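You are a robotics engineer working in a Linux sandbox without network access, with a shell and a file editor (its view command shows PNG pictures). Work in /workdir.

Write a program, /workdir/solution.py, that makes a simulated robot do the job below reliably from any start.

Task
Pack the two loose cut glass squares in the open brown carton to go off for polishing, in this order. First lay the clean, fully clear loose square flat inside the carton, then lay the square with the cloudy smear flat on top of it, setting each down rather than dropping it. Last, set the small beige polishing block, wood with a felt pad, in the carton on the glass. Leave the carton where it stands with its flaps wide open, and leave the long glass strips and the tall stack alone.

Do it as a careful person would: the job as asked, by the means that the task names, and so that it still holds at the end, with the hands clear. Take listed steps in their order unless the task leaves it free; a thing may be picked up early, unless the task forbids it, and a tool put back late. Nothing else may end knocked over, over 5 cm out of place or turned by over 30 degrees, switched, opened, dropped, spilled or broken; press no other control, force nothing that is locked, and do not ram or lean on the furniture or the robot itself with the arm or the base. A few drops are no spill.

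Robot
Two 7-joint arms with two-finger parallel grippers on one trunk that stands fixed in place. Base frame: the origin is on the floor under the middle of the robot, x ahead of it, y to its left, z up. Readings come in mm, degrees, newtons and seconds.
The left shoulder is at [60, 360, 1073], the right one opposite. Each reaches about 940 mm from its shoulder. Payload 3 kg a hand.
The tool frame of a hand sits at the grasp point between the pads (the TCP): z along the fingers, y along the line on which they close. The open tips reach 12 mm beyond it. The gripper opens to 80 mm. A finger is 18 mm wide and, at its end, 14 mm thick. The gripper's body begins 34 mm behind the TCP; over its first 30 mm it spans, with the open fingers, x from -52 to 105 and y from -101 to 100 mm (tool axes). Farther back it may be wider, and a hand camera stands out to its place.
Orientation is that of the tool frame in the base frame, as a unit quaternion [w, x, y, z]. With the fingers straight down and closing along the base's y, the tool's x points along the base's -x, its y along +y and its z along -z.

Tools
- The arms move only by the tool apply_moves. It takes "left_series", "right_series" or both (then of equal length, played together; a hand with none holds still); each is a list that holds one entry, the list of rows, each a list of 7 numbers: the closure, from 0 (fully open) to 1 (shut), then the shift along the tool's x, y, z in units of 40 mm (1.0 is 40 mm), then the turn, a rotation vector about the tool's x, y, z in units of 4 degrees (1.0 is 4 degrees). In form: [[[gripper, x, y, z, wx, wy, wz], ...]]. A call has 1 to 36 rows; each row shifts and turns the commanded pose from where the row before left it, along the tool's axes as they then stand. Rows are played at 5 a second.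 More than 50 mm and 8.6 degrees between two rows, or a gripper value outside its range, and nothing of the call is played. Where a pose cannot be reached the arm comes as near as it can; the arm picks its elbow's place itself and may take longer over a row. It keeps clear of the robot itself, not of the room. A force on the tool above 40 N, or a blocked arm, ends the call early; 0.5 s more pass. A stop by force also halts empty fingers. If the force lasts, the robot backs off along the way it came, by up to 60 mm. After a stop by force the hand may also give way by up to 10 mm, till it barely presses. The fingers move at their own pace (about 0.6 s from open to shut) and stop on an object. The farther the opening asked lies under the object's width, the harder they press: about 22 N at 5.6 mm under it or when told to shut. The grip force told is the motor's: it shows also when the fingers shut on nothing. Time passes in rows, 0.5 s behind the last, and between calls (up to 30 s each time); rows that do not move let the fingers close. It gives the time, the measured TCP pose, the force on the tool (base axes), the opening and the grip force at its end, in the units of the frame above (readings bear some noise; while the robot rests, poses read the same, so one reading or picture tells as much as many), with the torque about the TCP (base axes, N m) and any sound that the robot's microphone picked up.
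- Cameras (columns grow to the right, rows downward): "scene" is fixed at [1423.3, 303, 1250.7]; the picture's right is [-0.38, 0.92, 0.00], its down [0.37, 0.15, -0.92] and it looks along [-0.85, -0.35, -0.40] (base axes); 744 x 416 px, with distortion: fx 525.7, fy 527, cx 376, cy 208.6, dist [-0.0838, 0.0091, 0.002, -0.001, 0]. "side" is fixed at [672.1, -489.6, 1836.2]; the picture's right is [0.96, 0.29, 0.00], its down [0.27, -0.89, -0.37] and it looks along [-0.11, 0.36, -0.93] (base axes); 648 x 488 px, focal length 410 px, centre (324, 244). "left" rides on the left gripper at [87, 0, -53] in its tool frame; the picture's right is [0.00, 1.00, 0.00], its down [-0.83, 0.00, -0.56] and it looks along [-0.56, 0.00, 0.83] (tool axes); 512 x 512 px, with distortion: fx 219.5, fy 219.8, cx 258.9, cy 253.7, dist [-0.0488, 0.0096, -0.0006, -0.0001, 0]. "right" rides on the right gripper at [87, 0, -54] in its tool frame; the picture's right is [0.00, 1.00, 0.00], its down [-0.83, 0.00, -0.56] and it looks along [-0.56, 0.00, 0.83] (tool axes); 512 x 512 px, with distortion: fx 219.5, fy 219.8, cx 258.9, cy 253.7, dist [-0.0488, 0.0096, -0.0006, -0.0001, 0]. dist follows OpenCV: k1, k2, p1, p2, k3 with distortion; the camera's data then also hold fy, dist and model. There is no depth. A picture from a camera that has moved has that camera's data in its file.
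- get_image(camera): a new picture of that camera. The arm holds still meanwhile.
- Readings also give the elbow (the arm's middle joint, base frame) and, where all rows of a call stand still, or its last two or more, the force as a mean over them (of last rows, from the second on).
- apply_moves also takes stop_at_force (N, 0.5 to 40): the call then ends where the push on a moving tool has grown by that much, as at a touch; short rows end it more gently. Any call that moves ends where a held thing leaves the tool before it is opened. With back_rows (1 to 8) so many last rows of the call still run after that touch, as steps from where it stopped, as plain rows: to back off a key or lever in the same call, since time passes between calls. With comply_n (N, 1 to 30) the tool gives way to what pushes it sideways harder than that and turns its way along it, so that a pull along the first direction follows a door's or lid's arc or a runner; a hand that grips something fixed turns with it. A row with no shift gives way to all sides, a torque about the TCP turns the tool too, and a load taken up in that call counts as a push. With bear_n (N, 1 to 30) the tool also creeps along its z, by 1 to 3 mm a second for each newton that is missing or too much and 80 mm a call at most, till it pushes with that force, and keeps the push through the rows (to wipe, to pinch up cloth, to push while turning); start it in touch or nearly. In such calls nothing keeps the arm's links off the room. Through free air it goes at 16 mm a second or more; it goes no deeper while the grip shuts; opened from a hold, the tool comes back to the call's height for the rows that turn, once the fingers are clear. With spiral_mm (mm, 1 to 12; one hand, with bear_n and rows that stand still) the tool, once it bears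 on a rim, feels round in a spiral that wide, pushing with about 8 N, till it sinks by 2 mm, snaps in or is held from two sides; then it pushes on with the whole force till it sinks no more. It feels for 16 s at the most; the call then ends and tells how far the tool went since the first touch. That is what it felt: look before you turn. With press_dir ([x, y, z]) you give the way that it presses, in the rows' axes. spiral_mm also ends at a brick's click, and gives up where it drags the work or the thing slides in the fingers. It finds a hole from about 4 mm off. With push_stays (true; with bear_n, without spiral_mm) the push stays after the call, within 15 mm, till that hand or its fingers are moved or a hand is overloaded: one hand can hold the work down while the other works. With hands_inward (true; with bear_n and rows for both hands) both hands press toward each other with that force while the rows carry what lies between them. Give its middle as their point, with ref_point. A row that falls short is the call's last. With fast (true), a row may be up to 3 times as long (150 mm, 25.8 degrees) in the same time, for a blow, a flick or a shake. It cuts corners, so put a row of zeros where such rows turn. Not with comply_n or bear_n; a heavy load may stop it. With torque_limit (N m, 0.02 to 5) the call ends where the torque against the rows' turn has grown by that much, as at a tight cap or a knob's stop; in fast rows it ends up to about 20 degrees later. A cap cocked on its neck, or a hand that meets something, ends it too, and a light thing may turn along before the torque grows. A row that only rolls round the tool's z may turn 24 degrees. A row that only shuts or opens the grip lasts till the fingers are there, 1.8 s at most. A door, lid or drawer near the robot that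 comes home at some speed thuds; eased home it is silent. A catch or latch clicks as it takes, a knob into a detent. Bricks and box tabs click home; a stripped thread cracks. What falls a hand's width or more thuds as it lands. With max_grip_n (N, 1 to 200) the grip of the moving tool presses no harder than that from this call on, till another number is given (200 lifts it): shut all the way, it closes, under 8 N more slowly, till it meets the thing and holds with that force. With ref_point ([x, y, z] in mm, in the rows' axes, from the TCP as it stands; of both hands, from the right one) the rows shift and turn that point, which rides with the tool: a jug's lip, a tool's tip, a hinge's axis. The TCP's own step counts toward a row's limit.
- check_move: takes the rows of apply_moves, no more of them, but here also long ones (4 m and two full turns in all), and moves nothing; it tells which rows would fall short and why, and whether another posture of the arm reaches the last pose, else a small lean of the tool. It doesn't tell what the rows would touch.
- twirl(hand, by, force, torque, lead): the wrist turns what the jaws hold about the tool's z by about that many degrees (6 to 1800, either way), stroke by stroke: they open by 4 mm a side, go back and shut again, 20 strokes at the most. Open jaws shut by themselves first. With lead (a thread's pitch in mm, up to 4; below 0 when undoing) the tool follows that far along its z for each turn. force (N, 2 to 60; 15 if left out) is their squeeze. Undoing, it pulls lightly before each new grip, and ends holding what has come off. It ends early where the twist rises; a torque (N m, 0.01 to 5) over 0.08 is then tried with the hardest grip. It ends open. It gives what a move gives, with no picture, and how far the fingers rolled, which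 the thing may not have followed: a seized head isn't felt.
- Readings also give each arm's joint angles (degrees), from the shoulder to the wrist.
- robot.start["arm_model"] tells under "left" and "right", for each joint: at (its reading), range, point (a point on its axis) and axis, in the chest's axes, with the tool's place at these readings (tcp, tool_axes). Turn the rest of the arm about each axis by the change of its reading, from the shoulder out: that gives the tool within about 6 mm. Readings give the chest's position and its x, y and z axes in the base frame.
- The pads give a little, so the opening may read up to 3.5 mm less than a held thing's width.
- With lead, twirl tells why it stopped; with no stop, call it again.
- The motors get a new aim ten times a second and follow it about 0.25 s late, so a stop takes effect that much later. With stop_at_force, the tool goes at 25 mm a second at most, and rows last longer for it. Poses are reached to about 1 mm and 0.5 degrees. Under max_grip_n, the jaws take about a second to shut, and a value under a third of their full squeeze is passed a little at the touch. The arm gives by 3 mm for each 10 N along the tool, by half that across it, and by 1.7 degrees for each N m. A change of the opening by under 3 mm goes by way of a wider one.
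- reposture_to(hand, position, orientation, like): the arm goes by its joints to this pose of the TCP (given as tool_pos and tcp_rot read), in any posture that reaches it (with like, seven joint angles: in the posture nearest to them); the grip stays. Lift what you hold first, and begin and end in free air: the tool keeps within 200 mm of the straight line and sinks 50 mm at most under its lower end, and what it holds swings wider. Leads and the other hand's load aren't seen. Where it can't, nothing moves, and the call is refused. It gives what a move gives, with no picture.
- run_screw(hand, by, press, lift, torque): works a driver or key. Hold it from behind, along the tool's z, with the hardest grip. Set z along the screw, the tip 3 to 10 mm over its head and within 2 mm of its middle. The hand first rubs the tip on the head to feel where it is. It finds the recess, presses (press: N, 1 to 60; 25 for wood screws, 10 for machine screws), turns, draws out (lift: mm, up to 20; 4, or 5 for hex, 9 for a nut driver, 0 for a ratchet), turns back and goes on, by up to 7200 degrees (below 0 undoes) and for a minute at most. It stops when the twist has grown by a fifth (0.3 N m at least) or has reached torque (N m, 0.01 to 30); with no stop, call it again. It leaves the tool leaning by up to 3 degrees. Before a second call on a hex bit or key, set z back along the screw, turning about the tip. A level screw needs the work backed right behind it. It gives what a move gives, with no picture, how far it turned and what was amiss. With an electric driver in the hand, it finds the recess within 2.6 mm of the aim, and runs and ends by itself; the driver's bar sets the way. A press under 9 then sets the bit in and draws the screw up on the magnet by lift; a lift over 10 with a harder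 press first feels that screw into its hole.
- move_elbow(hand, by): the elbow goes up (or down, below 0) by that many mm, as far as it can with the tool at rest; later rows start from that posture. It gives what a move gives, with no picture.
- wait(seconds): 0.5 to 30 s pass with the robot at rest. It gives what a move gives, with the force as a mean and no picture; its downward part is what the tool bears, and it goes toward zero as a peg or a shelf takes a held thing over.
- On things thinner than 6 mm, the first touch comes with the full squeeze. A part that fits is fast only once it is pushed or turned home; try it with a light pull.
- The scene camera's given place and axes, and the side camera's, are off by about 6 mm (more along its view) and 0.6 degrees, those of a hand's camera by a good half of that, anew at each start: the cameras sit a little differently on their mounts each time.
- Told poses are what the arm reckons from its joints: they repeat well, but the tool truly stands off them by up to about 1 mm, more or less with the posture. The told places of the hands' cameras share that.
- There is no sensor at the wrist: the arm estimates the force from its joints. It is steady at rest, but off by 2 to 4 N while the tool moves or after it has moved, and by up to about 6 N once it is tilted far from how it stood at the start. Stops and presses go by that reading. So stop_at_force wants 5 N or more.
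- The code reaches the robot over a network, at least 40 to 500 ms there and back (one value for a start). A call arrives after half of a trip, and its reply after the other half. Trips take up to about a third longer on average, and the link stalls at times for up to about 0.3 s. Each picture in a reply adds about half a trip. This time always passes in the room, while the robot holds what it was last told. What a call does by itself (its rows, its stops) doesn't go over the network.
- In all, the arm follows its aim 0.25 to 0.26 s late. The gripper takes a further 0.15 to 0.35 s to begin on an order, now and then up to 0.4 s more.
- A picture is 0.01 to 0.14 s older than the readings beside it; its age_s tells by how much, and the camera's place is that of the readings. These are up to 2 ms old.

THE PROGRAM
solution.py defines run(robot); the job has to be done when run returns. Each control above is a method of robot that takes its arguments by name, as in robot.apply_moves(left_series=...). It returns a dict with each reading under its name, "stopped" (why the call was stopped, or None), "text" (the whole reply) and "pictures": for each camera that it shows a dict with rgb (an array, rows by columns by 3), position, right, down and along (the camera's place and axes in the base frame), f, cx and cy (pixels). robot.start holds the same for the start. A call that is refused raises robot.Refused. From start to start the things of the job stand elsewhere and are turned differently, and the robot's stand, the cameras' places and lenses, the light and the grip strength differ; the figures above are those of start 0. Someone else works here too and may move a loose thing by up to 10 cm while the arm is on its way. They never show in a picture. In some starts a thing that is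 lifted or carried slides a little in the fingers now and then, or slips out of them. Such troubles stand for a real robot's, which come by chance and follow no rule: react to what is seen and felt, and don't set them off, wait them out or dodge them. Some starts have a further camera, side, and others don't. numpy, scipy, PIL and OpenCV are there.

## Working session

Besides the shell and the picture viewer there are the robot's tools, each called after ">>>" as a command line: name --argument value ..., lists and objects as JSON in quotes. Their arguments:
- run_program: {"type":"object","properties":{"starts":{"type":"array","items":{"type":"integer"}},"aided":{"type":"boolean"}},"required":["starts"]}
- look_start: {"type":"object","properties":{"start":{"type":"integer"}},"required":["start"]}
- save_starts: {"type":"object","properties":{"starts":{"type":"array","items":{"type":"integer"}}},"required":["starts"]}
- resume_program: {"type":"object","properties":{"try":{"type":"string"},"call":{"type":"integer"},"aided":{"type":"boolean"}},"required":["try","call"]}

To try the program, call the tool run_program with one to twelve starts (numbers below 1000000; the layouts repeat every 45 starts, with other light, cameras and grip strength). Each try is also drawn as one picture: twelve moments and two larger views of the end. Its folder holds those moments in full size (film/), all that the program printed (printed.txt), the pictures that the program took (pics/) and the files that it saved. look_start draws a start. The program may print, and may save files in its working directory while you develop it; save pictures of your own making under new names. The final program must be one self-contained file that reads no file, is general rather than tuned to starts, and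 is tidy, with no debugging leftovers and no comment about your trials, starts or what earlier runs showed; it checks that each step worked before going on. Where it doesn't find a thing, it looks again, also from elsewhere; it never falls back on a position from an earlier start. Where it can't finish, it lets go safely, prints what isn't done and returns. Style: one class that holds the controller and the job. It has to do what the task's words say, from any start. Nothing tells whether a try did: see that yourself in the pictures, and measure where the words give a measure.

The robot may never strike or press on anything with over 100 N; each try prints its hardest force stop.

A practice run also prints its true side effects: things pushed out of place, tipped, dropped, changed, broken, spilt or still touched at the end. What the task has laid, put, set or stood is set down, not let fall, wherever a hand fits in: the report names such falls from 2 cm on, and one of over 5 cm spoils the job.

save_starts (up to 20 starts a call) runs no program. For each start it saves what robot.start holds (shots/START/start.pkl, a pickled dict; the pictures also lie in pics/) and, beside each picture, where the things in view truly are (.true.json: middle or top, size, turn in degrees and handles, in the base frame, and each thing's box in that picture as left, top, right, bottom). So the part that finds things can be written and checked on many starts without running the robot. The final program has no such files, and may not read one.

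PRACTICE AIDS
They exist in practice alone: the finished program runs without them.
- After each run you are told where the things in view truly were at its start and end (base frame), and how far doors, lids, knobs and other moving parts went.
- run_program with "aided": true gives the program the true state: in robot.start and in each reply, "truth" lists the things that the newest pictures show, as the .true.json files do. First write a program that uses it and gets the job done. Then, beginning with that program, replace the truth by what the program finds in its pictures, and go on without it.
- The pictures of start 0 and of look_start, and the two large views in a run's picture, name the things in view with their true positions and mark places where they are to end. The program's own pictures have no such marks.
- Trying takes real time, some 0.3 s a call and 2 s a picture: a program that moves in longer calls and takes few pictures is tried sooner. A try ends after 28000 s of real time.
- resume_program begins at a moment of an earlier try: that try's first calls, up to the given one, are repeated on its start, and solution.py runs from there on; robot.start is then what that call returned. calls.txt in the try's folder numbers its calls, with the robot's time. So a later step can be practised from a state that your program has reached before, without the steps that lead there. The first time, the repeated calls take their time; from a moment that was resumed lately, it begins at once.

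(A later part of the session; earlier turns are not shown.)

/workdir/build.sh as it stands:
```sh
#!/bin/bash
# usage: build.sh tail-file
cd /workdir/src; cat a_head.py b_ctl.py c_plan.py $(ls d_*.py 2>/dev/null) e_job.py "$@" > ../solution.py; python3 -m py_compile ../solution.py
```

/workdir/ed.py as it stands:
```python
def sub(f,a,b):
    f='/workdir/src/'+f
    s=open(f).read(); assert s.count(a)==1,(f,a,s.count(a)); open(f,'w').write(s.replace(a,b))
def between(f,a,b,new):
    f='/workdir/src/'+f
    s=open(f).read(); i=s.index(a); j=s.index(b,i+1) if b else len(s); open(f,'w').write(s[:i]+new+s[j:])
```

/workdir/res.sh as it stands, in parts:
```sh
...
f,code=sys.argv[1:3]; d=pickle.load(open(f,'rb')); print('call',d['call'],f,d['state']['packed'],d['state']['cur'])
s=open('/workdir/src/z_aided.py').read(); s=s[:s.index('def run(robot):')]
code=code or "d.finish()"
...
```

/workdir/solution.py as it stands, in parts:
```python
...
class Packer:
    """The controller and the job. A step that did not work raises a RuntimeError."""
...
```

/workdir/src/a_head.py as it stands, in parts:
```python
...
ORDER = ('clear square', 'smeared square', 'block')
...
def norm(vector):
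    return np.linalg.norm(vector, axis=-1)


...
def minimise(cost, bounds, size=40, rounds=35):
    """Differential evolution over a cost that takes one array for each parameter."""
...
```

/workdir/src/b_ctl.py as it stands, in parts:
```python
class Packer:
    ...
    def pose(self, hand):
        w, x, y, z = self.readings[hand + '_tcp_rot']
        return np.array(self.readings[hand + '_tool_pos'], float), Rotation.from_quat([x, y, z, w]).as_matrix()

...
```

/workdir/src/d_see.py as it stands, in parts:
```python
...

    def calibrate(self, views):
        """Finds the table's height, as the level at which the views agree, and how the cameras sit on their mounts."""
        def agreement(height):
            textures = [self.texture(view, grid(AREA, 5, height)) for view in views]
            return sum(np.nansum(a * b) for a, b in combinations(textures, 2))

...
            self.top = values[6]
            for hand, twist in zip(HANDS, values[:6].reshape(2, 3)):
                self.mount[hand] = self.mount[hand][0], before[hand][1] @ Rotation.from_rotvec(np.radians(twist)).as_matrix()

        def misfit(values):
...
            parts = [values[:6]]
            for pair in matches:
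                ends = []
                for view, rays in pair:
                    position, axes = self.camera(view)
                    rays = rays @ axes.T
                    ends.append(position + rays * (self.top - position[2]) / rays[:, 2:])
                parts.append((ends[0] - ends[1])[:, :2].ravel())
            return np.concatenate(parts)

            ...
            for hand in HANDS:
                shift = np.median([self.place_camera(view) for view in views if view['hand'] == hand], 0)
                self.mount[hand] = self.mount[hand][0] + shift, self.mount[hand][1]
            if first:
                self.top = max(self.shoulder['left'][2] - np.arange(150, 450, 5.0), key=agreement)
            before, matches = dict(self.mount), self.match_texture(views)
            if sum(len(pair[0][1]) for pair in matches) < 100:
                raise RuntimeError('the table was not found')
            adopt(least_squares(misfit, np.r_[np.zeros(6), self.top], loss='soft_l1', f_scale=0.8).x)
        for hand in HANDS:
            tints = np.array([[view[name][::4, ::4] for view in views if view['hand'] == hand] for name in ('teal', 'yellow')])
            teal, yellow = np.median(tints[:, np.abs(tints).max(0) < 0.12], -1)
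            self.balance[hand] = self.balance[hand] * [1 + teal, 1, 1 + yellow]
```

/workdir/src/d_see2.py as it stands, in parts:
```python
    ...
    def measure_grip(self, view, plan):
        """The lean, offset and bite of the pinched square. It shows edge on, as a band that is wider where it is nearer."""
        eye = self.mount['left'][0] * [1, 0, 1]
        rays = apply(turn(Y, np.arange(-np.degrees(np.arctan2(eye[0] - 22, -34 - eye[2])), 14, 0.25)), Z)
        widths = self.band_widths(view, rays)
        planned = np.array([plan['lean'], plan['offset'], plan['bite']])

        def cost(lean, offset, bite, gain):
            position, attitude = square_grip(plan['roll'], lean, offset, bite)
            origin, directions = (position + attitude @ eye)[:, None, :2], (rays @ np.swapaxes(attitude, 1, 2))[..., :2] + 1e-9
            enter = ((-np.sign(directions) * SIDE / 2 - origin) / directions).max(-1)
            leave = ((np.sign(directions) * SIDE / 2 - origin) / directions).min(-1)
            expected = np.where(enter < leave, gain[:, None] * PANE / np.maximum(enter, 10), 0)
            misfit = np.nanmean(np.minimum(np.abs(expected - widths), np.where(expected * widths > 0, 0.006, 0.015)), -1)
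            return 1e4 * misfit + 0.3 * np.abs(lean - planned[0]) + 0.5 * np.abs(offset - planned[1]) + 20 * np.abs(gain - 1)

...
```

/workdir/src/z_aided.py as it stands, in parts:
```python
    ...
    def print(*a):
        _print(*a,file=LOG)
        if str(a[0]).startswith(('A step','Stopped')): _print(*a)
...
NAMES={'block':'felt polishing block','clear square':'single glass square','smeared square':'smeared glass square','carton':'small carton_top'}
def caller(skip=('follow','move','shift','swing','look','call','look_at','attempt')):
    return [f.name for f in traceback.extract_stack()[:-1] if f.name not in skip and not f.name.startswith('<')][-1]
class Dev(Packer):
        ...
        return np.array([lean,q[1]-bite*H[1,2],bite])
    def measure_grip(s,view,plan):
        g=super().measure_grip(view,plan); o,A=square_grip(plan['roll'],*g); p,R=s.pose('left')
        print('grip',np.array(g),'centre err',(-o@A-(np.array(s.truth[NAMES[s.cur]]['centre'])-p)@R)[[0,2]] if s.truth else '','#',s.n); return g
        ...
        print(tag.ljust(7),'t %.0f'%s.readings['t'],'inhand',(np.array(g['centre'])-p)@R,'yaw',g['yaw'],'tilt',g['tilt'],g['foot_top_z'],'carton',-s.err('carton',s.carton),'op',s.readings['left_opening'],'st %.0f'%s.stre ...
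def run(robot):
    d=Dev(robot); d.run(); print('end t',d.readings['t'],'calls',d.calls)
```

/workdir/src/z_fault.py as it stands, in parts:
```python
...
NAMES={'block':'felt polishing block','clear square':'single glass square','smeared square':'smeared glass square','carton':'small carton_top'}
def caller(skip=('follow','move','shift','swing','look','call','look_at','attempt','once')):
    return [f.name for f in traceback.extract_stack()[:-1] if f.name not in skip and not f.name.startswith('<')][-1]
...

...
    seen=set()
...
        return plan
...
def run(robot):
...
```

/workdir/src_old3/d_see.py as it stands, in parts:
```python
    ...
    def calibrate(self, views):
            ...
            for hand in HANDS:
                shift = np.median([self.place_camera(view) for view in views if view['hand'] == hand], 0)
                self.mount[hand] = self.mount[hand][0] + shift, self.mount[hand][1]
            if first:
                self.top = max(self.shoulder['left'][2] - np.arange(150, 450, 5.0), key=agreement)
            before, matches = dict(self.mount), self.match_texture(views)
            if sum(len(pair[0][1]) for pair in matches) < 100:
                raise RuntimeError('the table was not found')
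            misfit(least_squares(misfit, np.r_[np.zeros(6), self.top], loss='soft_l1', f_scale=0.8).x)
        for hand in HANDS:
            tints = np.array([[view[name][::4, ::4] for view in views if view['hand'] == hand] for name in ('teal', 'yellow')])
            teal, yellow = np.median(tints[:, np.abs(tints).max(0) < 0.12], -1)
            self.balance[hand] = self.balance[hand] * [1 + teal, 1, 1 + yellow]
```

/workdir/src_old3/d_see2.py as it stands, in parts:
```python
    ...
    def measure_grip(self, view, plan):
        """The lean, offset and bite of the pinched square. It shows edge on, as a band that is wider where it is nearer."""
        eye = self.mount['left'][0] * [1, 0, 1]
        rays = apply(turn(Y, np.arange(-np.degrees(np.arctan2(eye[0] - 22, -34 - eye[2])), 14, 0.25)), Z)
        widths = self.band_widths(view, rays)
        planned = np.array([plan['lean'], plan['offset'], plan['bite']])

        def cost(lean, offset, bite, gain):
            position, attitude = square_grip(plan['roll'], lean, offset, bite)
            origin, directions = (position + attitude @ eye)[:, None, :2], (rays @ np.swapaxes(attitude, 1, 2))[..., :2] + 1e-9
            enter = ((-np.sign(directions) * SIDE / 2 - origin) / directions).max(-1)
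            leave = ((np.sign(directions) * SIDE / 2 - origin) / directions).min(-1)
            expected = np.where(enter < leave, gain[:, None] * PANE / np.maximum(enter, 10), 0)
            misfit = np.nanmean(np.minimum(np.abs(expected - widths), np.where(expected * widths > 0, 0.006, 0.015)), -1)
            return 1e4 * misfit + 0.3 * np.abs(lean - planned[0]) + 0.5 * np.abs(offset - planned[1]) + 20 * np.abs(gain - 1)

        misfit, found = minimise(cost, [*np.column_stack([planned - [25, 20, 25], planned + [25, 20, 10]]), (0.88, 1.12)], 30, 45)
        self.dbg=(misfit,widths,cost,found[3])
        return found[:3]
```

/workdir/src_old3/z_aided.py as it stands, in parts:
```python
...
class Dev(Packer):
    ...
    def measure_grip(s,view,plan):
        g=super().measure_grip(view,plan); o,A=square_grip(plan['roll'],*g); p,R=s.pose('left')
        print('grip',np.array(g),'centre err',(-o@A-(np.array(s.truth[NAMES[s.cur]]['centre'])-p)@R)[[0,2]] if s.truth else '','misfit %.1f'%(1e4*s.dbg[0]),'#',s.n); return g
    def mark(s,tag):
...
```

```bash
cd /workdir && cat > e1.py <<'E'
from ed import *
for f in ('d_see.py','d_see2.py'):
    s=open('/workdir/src/'+f).read()
    if 'def measure_grip' in s: F=f
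    if 'def calibrate' in s: G=f
between(F,"        misfit, found = minimise(cost, [*np.column_stack([planned",None,"""        return minimise(cost, [*np.column_stack([planned - [25, 20, 25], planned + [25, 20, 10]]), (0.88, 1.12)], 30, 45)[1][:3]
""")
sub(G,"""        def misfit(values):
            self.top = values[6]""","""        def adopt(values):
            self.top = values[6]""")
sub(G,"""            parts = [values[:6]]
""","""
        def misfit(values):
            adopt(values)
            parts = [values[:6]]
""")
sub(G,"            misfit(least_squares(","            adopt(least_squares(")
sub('z_aided.py',",'misfit %.1f'%(1e4*s.dbg[0])","")
E
python3 e1.py; python3 - <<'E'
s=open('/workdir/src/z_aided.py').read(); s=s[:s.index('def run(robot):')]
s+='''
class Faulty(Dev):
    seen=set()
    def once(s,k):
        if k not in s.seen: s.seen.add(k); raise RuntimeError('INJECTED '+k)
    def regrip(s,name,plan,view):
        if name==ORDER[0]: s.once('early')
        if name==ORDER[0] and s.pose('left')[0][1]>50: s.once('above')
        return super().regrip(name,plan,view)
    def stand_square(s,name,plan):
        plan=super().stand_square(name,plan)
        if name==ORDER[1]: s.once('standing')
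        return plan
    def check_hold(s,name):
        if name=='block' and norm((s.pose('left')[0]-s.carton)[:2])<50 and s.pose('left')[0][2]<870: s.once('block')
        super().check_hold(name)
def run(robot):
    d=Faulty(robot); d.run(); print('end t',d.readings['t'],'calls',d.calls)
'''
open('/workdir/src/z_fault.py','w').write(s.replace("'look_at','attempt')","'look_at','attempt','once')"))
E
./build.sh z_fault.py
```

```text
(no output)
```

>>> run_program --starts '[62,71]' --aided true

```text
start 62: the program ran to its end; ended at 608 s after 236 calls; force stops 0; side effects: none; picture: runs/031_start62/film.png
truly, at the start (base frame, mm): single glass square middle [727.0, -202.0, 802.0], turned 106.0 degrees; small carton top [855.0, 411.0, 804.0], turned -136.0 degrees; smeared glass square middle [643.0, -514.0, 802.0], turned -23.0 degrees; felt polishing block middle [628.0, 267.0, 815.0], turned 52.0 degrees; first square of the single glass strip middle [552.0, 3.0, 802.0], turned -91.0 degrees; second square of the single glass strip middle [661.0, 1.0, 802.0], turned -91.0 degrees; first square of the left glass strip middle [806.0, -338.0, 802.0], turned -90.0 degrees; third square of the single glass strip middle [770.0, -1.0, 802.0], turned -91.0 degrees; first square of the middle glass strip middle [806.0, -448.0, 802.0], turned -90.0 degrees; fourth square of the single glass strip middle [879.0, -2.0, 802.0], turned -91.0 degrees; second square of the left glass strip middle [915.0, -338.0, 802.0], turned -90.0 degrees
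truly, at the end (base frame, mm): single glass square middle [868.0, 421.0, 806.0], turned 134.0 degrees; small carton top [856.0, 411.0, 804.0], turned -136.0 degrees; smeared glass square middle [867.0, 422.0, 811.0], turned 44.0 degrees; felt polishing block middle [860.0, 416.0, 829.0], turned 132.0 degrees; first square of the single glass strip middle [552.0, 3.0, 802.0], turned -91.0 degrees; second square of the single glass strip middle [661.0, 1.0, 802.0], turned -91.0 degrees; first square of the right glass strip middle [807.0, -558.0, 802.0], turned -90.0 degrees; first square of the middle glass strip middle [806.0, -448.0, 802.0], turned -90.0 degrees; carton front flap middle [789.0, 480.0, 886.0], turned to 150.0 degrees (shut 0.0, open 150.0); third square of the single glass strip middle [770.0, -1.0, 802.0], turned -91.0 degrees
truly, parts that move: carton back flap turns from 0 (shut) to 150 (open) degrees: 150 at the start, 150 to 150 on the way, 150 at the end; carton front flap turns from 0 (shut) to 150 (open) degrees: 150 at the start, 150 to 150 on the way, 150 at the end
A step failed: INJECTED early.
A step failed: INJECTED above.
A step failed: INJECTED standing.
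A step failed: INJECTED block.

start 71: the program ran to its end; ended at 629 s after 228 calls; force stops 0; side effects: none; picture: runs/031_start71/film.png
truly, at the start (base frame, mm): single glass square middle [787.0, -167.0, 802.0], turned 117.0 degrees; small carton top [946.0, 251.0, 804.0], turned -109.0 degrees; smeared glass square middle [587.0, -360.0, 802.0], turned 92.0 degrees; felt polishing block middle [788.0, 291.0, 815.0], turned 128.0 degrees; first square of the left glass strip middle [806.0, -338.0, 802.0], turned -90.0 degrees; carton front flap middle [855.0, 283.0, 886.0], turned to 150.0 degrees (shut 0.0, open 150.0); first square of the single glass strip middle [552.0, 3.0, 802.0], turned -91.0 degrees; second square of the single glass strip middle [661.0, 1.0, 802.0], turned -91.0 degrees; first square of the middle glass strip middle [806.0, -448.0, 802.0], turned -90.0 degrees; third square of the single glass strip middle [770.0, -1.0, 802.0], turned -91.0 degrees; second square of the left glass strip middle [915.0, -338.0, 802.0], turned -90.0 degrees; first square of the right glass strip middle [807.0, -558.0, 802.0], turned -90.0 degrees
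truly, at the end (base frame, mm): single glass square middle [951.0, 267.0, 806.0], turned 160.0 degrees; small carton top [946.0, 252.0, 804.0], turned -110.0 degrees; smeared glass square middle [952.0, 266.0, 811.0], turned 160.0 degrees; felt polishing block middle [936.0, 241.0, 829.0], turned -8.0 degrees; first square of the single glass strip middle [552.0, 3.0, 802.0], turned -91.0 degrees; second square of the single glass strip middle [661.0, 1.0, 802.0], turned -91.0 degrees; carton front flap middle [856.0, 285.0, 886.0], turned to 150.0 degrees (shut 0.0, open 150.0); first square of the right glass strip middle [807.0, -558.0, 802.0], turned -90.0 degrees; first square of the middle glass strip middle [806.0, -448.0, 802.0], turned -90.0 degrees; third square of the single glass strip middle [770.0, -1.0, 802.0], turned -91.0 degrees
truly, parts that move: carton front flap turns from 0 (shut) to 150 (open) degrees: 150 at the start, 150 to 150 on the way, 150 at the end; carton back flap turns from 0 (shut) to 150 (open) degrees: 150 at the start, 150 to 150 on the way, 150 at the end
A step failed: INJECTED early.
A step failed: INJECTED above.
A step failed: INJECTED standing.
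A step failed: INJECTED block.
```

```bash
cd /workdir && cat > src/z_final.py <<'E'


def run(robot):
    Packer(robot).run()
E
./build.sh z_final.py; wc solution.py; awk 'length>130{print FILENAME": "FNR": "length}' solution.py; python3 -m pyflakes solution.py 2>&1 | head; grep -n "^$" solution.py | awk -F: '{if($1==p+1&&q==p-1)print "triple blank at",$1; q=p;p=$1}'; grep -n "    def " solution.py | while IFS=: read n rest; do prev=$(sed -n "$((n-1))p" solution.py); [ -n "$prev" ] && echo "$n: no blank before:$rest"; done; sed -n '/finding things/,$p' solution.py
```

```text
 1184  8295 68403 solution.py
solution.py: 462: 133
solution.py: 712: 133
solution.py: 882: 140
solution.py: 1003: 132
solution.py: 1060: 132
python3.13: No module named pyflakes
triple blank at 171
332: no blank before:            def cost(*values)
397: no blank before:            def cost(*where)
664: no blank before:        def agreement(height)
1009: no blank before:        def is_there(view)
    # ------------------------------------------------------------------ finding things

    def overlook(self, hand, nearer=0):
        """Three views of one side of the table."""
        views = []
        for x, y, z, yaw in OVERLOOKS[hand]:
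            self.swing(hand, self.chest + [x - nearer, y, z], turn(Z, yaw + nearer / 3) @ DOWN, 80)
            views.append(self.look(hand))
        return views

    def bearing(self, hand, spot):
        return heading(spot[:2] - self.shoulder[hand][:2])

    def look_at(self, hand, spot, yaw):
        """A view of a spot from above, looking along yaw. The hand leans outward as far as its reach demands."""
        bearing = self.bearing(hand, spot)
        last_joint = np.clip(wrap(HANDS[hand] * (yaw - bearing) + 45) - 45, ROLL_RANGE[0] + 20, ROLL_RANGE[1] - 20)
        axes = turn(Z, bearing) @ turn(Y, -np.arange(0, 44, 3.0)) @ turn(Z, HANDS[hand] * last_joint) @ DOWN
        position = np.r_[spot[:2], self.top] - apply(axes, self.mount[hand][0] + (300 if hand == 'left' else 200) * GAZE)
        index = np.argmin(excess(self.stretch(hand, position, axes)[0], REACH - 15))
        self.swing(hand, position[index], axes[index], 80)
        return self.look(hand)

    def survey(self):
        """Finds the table and what stands on it."""
        views = self.overlook('right') + self.overlook('left')
        self.calibrate(views)
        views = [self.with_maps(view) for view in views]
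        self.edge = self.find_edge(views)
        self.find_carton(views[3:])
        self.stack, score = self.fit_spot(views[3:], 'green', [box(STACK * Z / 2, STACK)], self.densest(views[3:], 'green', 60, 30), 60, 45)
        self.fixtures = [self.on_table(self.stack, STACK + 8)] if score > 0.03 else []
        self.find_block(views[3:])
        self.find_squares(views, set(ORDER[:2]))
        self.fixtures += self.find_strips(self.unhidden(views))

    def unhidden(self, views):
        """The views without the carton and the stack."""
        return list(self.without(self.without(views, carton_shape(), self.carton), [box(STACK * Z / 2, STACK + 12)], self.stack))

    def find_carton(self, views):
        for nearer in (70, None):
            spot, score = self.fit_spot(views, 'brown', carton_shape(), self.densest(views, 'brown', 70, 45), 60, 90)
            if score > 0.07:
                break
            if nearer is None:
                raise RuntimeError('the carton was not found')
            views = self.overlook('left', nearer)
        self.carton = spot if self.carton is None else np.r_[spot[:2], self.carton[2] + wrap(spot[2] - self.carton[2], 180)]

    def block_in(self, views):
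        views = self.unhidden(views)
        return self.fit_spot(views, 'brown', WOOD, self.densest(views, 'brown', 22, 15), 40, 90)

    def find_block(self, views):
        for nearer in (0, 70, None):
            spot, score = self.block_in(views)
            if score > (0.04 if len(views) > 1 else 0.1):
                self.block = spot
                return
            if nearer is None:
                raise RuntimeError('the block was not found')
            views = self.overlook('left', nearer)

    def block_is_there(self, view):
        """Whether a close view agrees with where the block was, as far as no flap hides it."""
        face = np.r_[self.block[:2], self.top] + grid((-40, 41, -22, 23), 4, BLOCK[2]) @ turn(Z, self.block[2]).T
        spot, score = self.block_in([view])
        return (np.mean(self.sample(self.unhidden([view])[0], 'brown', face) < 0.3) < 0.15
                and (score < 0.2 or norm((spot - self.block)[:2]) < 10))

    def squares_in(self, view, near):
        """The loose squares that a close view shows round a spot, by name."""
        found = {}
        for score, spot in self.square_candidates([view], np.repeat(near[:2], 2) + [-190, 190, -190, 190])[:3]:
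            spot, sides = self.fit_square(view, spot)
            name = self.square_name(view, spot)
            if name and score > 0.013 and sides[1] > 0.02 and not self.runs_on(view, spot):
                found.setdefault(name, spot)
        return found

    def find_squares(self, views, names):
        """Takes a close look at the likely places till the named squares are found."""
        missing = set(names)
        for nearer in (70, None):
            for _, spot in self.square_candidates(self.unhidden(views), (self.edge - 60, 950, -700, 700))[:4]:
                hand = 'left' if spot[1] > 60 else 'right'
                found = self.squares_in(self.unhidden([self.look_at(hand, spot, 0)])[0], spot)
                self.squares.update({name: found[name] for name in missing & set(found)})
                missing -= set(found)
                if not missing:
                    return
            if nearer is None:
                raise RuntimeError(f'the {" and the ".join(sorted(missing))} could not be found')
            views = self.overlook('right', nearer) + self.overlook('left', nearer)

    def find_square(self, name):
        """Looks at a square where it last was, and all over the table if it is gone."""
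        spot = self.squares.pop(name, None)
        for yaw in () if spot is None else (0, 35):
            found = self.squares_in(self.look_at('right', spot, yaw), spot)
            self.squares.update({other: found[other] for other in found if other not in self.packed})
            if name in found:
                return
        self.find_squares(self.overlook('right') + self.overlook('left'), {name})

    def carton_in(self, view):
        """The carton's spot in a close view that may show a held square, or None if it isn't near where it was."""
        held = cv2.dilate((cv2.blur(view['green'], (3, 3)) > 0.4).astype(np.uint8), np.ones((7, 7)))
        view = dict(view, brown=np.where(held, np.float32('nan'), view['brown']))
        spot, score = self.fit_spot([view], 'brown', carton_shape(), self.carton, 15, 8)
        return spot if score > 0.08 and norm((spot - self.carton)[:2]) < 13 else None

    def look_into_carton(self, aside):
        for _ in range(2):
            far = norm(self.carton[:2] - self.shoulder['left'][:2]) > 790
            yaw = self.bearing('left', self.carton) - 170 if far else self.carton[2] + self.end
            view = self.look_at('left', self.carton, yaw + aside)
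            spot = self.carton_in(view)
            if spot is not None:
                self.carton = spot
                return view
            self.find_carton(self.overlook('left'))
        raise RuntimeError('the carton was not found')

    def shows_packed(self, view, name):
        """Whether a view shows a thing on the carton's floor.

        The clear square shows by its green edges, the other by its pale smear, the block as brown that is as bright as the smear.
        """
        points = np.r_[self.carton[:2], self.top] + grid((-68, 69, -60, 61), 1, FLOOR + PANE) @ turn(Z, self.carton[2]).T
        teal, yellow, grey = (self.sample(view, map_name, points) for map_name in ('teal', 'yellow', 'grey'))
        if name == ORDER[0]:
            return np.sum(teal > -0.1) > 100
        if name == ORDER[1]:
            return ndimage.binary_opening(yellow - teal < 0.25, np.ones((15, 15))).sum() > 1200
        middle = np.s_[18:-18, 12:-12]
        return np.sum((yellow - teal > 0.4)[middle] & (grey[middle] > np.nanpercentile(grey[middle], 90) - 0.2)) > 1200

    # ------------------------------------------------------------------ the job

    def slide(self, hand, points, axes, opening, depth, is_there):
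        """Sets the finger tips on a thing at the first pose and draws it along the others, aiming depth deeper.

        Returns how far the hand took it. A stop only ends the stroke, as a look follows anyway.
        """
        self.swing(hand, points[0] + 60 * Z, axes[0], opening)
        self.move(hand, points[0] + 8 * Z, step=18)
        if self.shift(hand, -13 * Z, step=1.5, stop_at_force=6) and is_there(self.look(hand)):
            drop = (self.pose(hand)[0] - points[0] - depth) * Z
            with suppress(RuntimeError):
                self.follow(hand, [(point + drop, attitude, None) for point, attitude in zip(points, axes)], step=6, spin=2, rest=1)
        self.shift(hand, 55 * Z, step=15)
        return (self.pose(hand)[0] - points[0]) * [1, 1, 0]

    def bring_to_edge(self, name, plan):
        """Slides a square till it overhangs the table's edge as the planned pinch needs it."""
        def is_there(view):
            spot, sides = self.fit_square(view, way[0], (9, 9, 6))
            return sides[2] > 0.02 and norm((spot - way[0])[:2]) < 6

        for _ in range(8):
            self.find_square(name)
            way = self.plan_slide(name, plan)
            if way is None:
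                return self.park('right')
            self.squares[name] = way[0] + self.slide('right', *self.plan_touch(way), SPREAD, 6, is_there)
        raise RuntimeError(f'the {name} could not be slid to the edge')

    def check_hold(self, name):
        if abs(self.readings['left_opening'] + 0.5 - (BLOCK[1] if name == 'block' else PANE)) > 2.5:
            raise RuntimeError(f'the {name} is not between the fingers')

    def pinch_square(self, name, plan):
        position, axes = self.pinch_pose(self.squares[name], plan)
        before = position - 50 * axes[:, 2]
        self.reposture('left', before + 190 * Z, axes, PINCH_POSTURE - [0, 0, 0, 0, 0, 0, plan['roll']])
        self.move('left', before, axes, 30, step=30)
        if self.move('left', position, step=10, stop_at_force=8):
            raise RuntimeError(f'the fingers met something on their way to the {name}')
        self.move('left', opening=0, rest=3)
        self.check_hold(name)

    def regrip(self, name, plan, view):
        """The plan for a square as it now lies in the fingers."""
        self.check_hold(name)
        cost, plan = self.plan_laying([plan['yaw']], [plan['roll']], self.measure_grip(view, plan))
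        if cost > 75:
            raise RuntimeError(f'the {name} lies badly in the fingers')
        return plan

    def stand_square(self, name, plan):
        """Lowers the held square into the carton till its foot is on the floor, and returns the plan as it then is."""
        view = self.look('left')
        if self.carton_in(view) is None:
            raise RuntimeError('the carton is not where it was')
        plan = self.regrip(name, plan, view)
        position, axes, _ = self.laying_way(**plan)
        self.way_back += [(position[i], axes[i], None) for i in range(3)]
        self.move('left', position[0], axes[0], step=15)
        touched = self.move('left', position[1], axes[1], step=5, spin=2, stop_at_force=6)
        self.check_hold(name)
        if touched:
            raise RuntimeError(f'the {name} met the rim')
        plan.update(zip(('lean', 'offset', 'bite'), self.measure_grip(self.look('left'), plan)))
        position, axes, _ = self.laying_way(**plan)
        ahead = turn(Z, plan['yaw']) @ X
        if not self.move('left', position[2] - 6 * ahead + 6 * Z, axes[2], step=5, spin=2, stop_at_force=6):
            self.follow('left', [(position[2] + 1.5 * ahead + rise * Z, None, None) for rise in (3, -1)], step=1.5, stop_at_force=6)
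        self.check_hold(name)
        if self.pose('left')[0][2] > position[2, 2] + 16:
            raise RuntimeError(f'the {name} did not get down to the floor of the carton')
        return plan

    def lower_square(self, plan):
        """Lets the standing square's upper edge down on one finger."""
        position, axes, gap = self.laying_way(**plan)
        position += turn(Z, plan['yaw']) @ X
        self.move('left', opening=gap[3], rest=2)
        self.way_back = []
        self.follow('left', zip(position[4:], axes[4:], gap[4:]), step=3, spin=2)
        self.shift('left', -10 * axes[-1][:, 2], step=1.5)

    def pack_square(self, name):
        yaws = [self.carton[2] + self.end] if self.packed else [self.carton[2], self.carton[2] + 180]
        _, plan = self.plan_laying(yaws, (0, 180))
        self.end = plan['yaw'] - self.carton[2]
        self.park('left')
        self.bring_to_edge(name, plan)
        self.pinch_square(name, plan)
        self.way_back = way = self.square_carry(plan)
        self.follow('left', way[1:2], step=10)
        self.follow('left', way[2:6], rest=1)
        self.regrip(name, plan, self.look('left'))
        self.follow('left', way[6:], rest=1)
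        self.lower_square(self.stand_square(name, plan))

    def reach_block(self):
        """Brings the open hand over the block, after drawing it out if it lies too tightly. Returns the plan and the lift."""
        free_cost, free = self.plan_setting()
        for _ in range(5):
            self.find_block([self.look_at('left', self.block, heading(self.carton - self.block))])
            cost, plan = self.plan_setting(self.block)
            if cost > free_cost + 5:
                points, axes, opening = self.plan_block_slide(self.block_grip(*free[:3]))
                self.block = self.block + self.slide('left', points, [axes] * len(points), opening, 4, self.block_is_there)
                continue
            grip = self.block_grip(*plan[:3])
            end = min((0, 180), key=lambda end: self.picking_cost(self.block[None], grip, end)[0])
            position, axes = self.picking_way(self.block, grip, end)
            self.swing('left', position[-1], axes[-1], 80)
            self.move('left', position[1], step=25, rest=1)
            if self.block_is_there(self.look('left')):
                return plan, (position, axes)
            self.move('left', position[-1], step=25)
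        raise RuntimeError('the block could not be reached')

    def pack_block(self, name):
        plan, lift = self.reach_block()
        if self.move('left', lift[0][0], step=8, stop_at_force=8):
            raise RuntimeError('the fingers met something on their way to the block')
        self.move('left', opening=0, rest=3)
        self.way_back = way = self.block_carry(plan, lift)
        self.check_hold(name)
        self.follow('left', way[1:], step=25, rest=1)
        self.check_hold(name)
        position, axes, *_ = self.setting_way(*plan)
        if not self.follow('left', [(position[1], axes[1], None), (position[0] + 5 * Z, axes[0], None)], step=5, stop_at_force=6):
            self.move('left', position[0] - 2 * Z, axes[0], step=1.2, stop_at_force=6)
        self.check_hold(name)
        if self.pose('left')[0][2] > position[0, 2] + 20:
            raise RuntimeError('the block did not get down to the glass')
        self.move('left', opening=BLOCK[1] + 9, rest=3)
        self.way_back = []
        self.follow('left', [(position[1], None, None), (position[-1], None, None)], step=10)

    def put_back(self):
        """Takes what the left hand still holds back the way that it came, and sets it down."""
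        way, self.way_back = self.way_back, []
        if way and self.readings['left_opening'] > 2:
            nearest = np.argmin([norm(position - self.pose('left')[0]) for position, _, _ in way])
            with suppress(RuntimeError):
                self.follow('left', way[nearest:0:-1], step=20)
            self.shift('left', (way[0][0] - self.pose('left')[0] - 1) * Z, step=2, stop_at_force=6)
            self.move('left', opening=min(80, self.readings['left_opening'] + 22), rest=3)

    def withdraw(self):
        """Empties the hands and takes them back and up, clear of everything."""
        self.attempt(self.put_back)
        for hand in HANDS:
            position, axes = self.pose(hand)
            if position[2] < self.top + 110:
                for point in position - 30 * axes[:, 2], position - 50 * axes[:, 2] + 80 * Z:
                    self.attempt(self.move, hand, self.drawn_in(hand, point, axes, 0), step=15)
        for hand in HANDS:
            if hand == 'right' or self.pose(hand)[0][1] < -50:
                self.attempt(self.park, hand)

    def is_packed(self, name):
        return any(self.shows_packed(self.look_into_carton(aside), name) for aside in (0, 40))

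    def attempt(self, action, *arguments, **options):
        try:
            return action(*arguments, **options)
        except RuntimeError as error:
            print(f'A step failed: {error}.')

    def pack(self, name):
        """Packs one thing, and tries again till the carton is seen to hold it."""
        for _ in range(8):
            self.attempt(self.pack_block if name == 'block' else self.pack_square, name)
            self.withdraw()
            if self.attempt(self.is_packed, name):
                self.packed.append(name)
                self.squares.pop(name, None)
                return
        raise RuntimeError(f'the {name} could not be packed')

    def run(self):
        try:
            self.survey()
            self.look_into_carton(0)
            for name in ORDER:
                self.pack(name)
        except RuntimeError as error:
            print(f'Stopped, as {error}. Not packed: {", ".join(ORDER[len(self.packed):])}.')
        for hand in HANDS:
            with suppress(RuntimeError):
                self.park(hand)


def run(robot):
    Packer(robot).run()
```

```bash
cd /workdir && ls && wc -l src/*.py solution.py && cat build.sh && cat src/z_final.py 2>/dev/null || cat z_final.py
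```

```text
__pycache__
base.py
build.sh
dv.py
e1.py
e2.py
e3.py
e4.py
e5.py
ed.py
g1.py
g2.py
hg.py
lay.py
layouts.pkl
lg.py
lib.py
log.txt
mont.py
p1.py
p2.py
p3.py
p4.py
p5.py
p6.py
p7.py
pics
pl.py
pv.py
q1.py
q2.py
q3.py
q4.py
res.sh
runs
shots
sl.py
solution.py
src
src_old1
src_old2
src_old3
start0
sv.py
t1.py
t2.py
t3.py
t4.py
t5.py
tr.py
v
   170 src/a_head.py
   107 src/b_ctl.py
   299 src/c_plan.py
   122 src/d_see.py
   152 src/d_see2.py
   139 src/d_see3.py
   191 src/e_job.py
    82 src/z_aided.py
     5 src/z_blockonly.py
    98 src/z_fault.py
     4 src/z_final.py
     1 src/z_none.py
     1 src/z_pw.py
    89 src/z_res.py
    19 src/z_t1.py
    18 src/z_t2.py
  1184 solution.py
  2681 total
#!/bin/bash
# usage: build.sh tail-file
cd /workdir/src; cat a_head.py b_ctl.py c_plan.py $(ls d_*.py 2>/dev/null) e_job.py "$@" > ../solution.py; python3 -m py_compile ../solution.py


def run(robot):
    Packer(robot).run()
```

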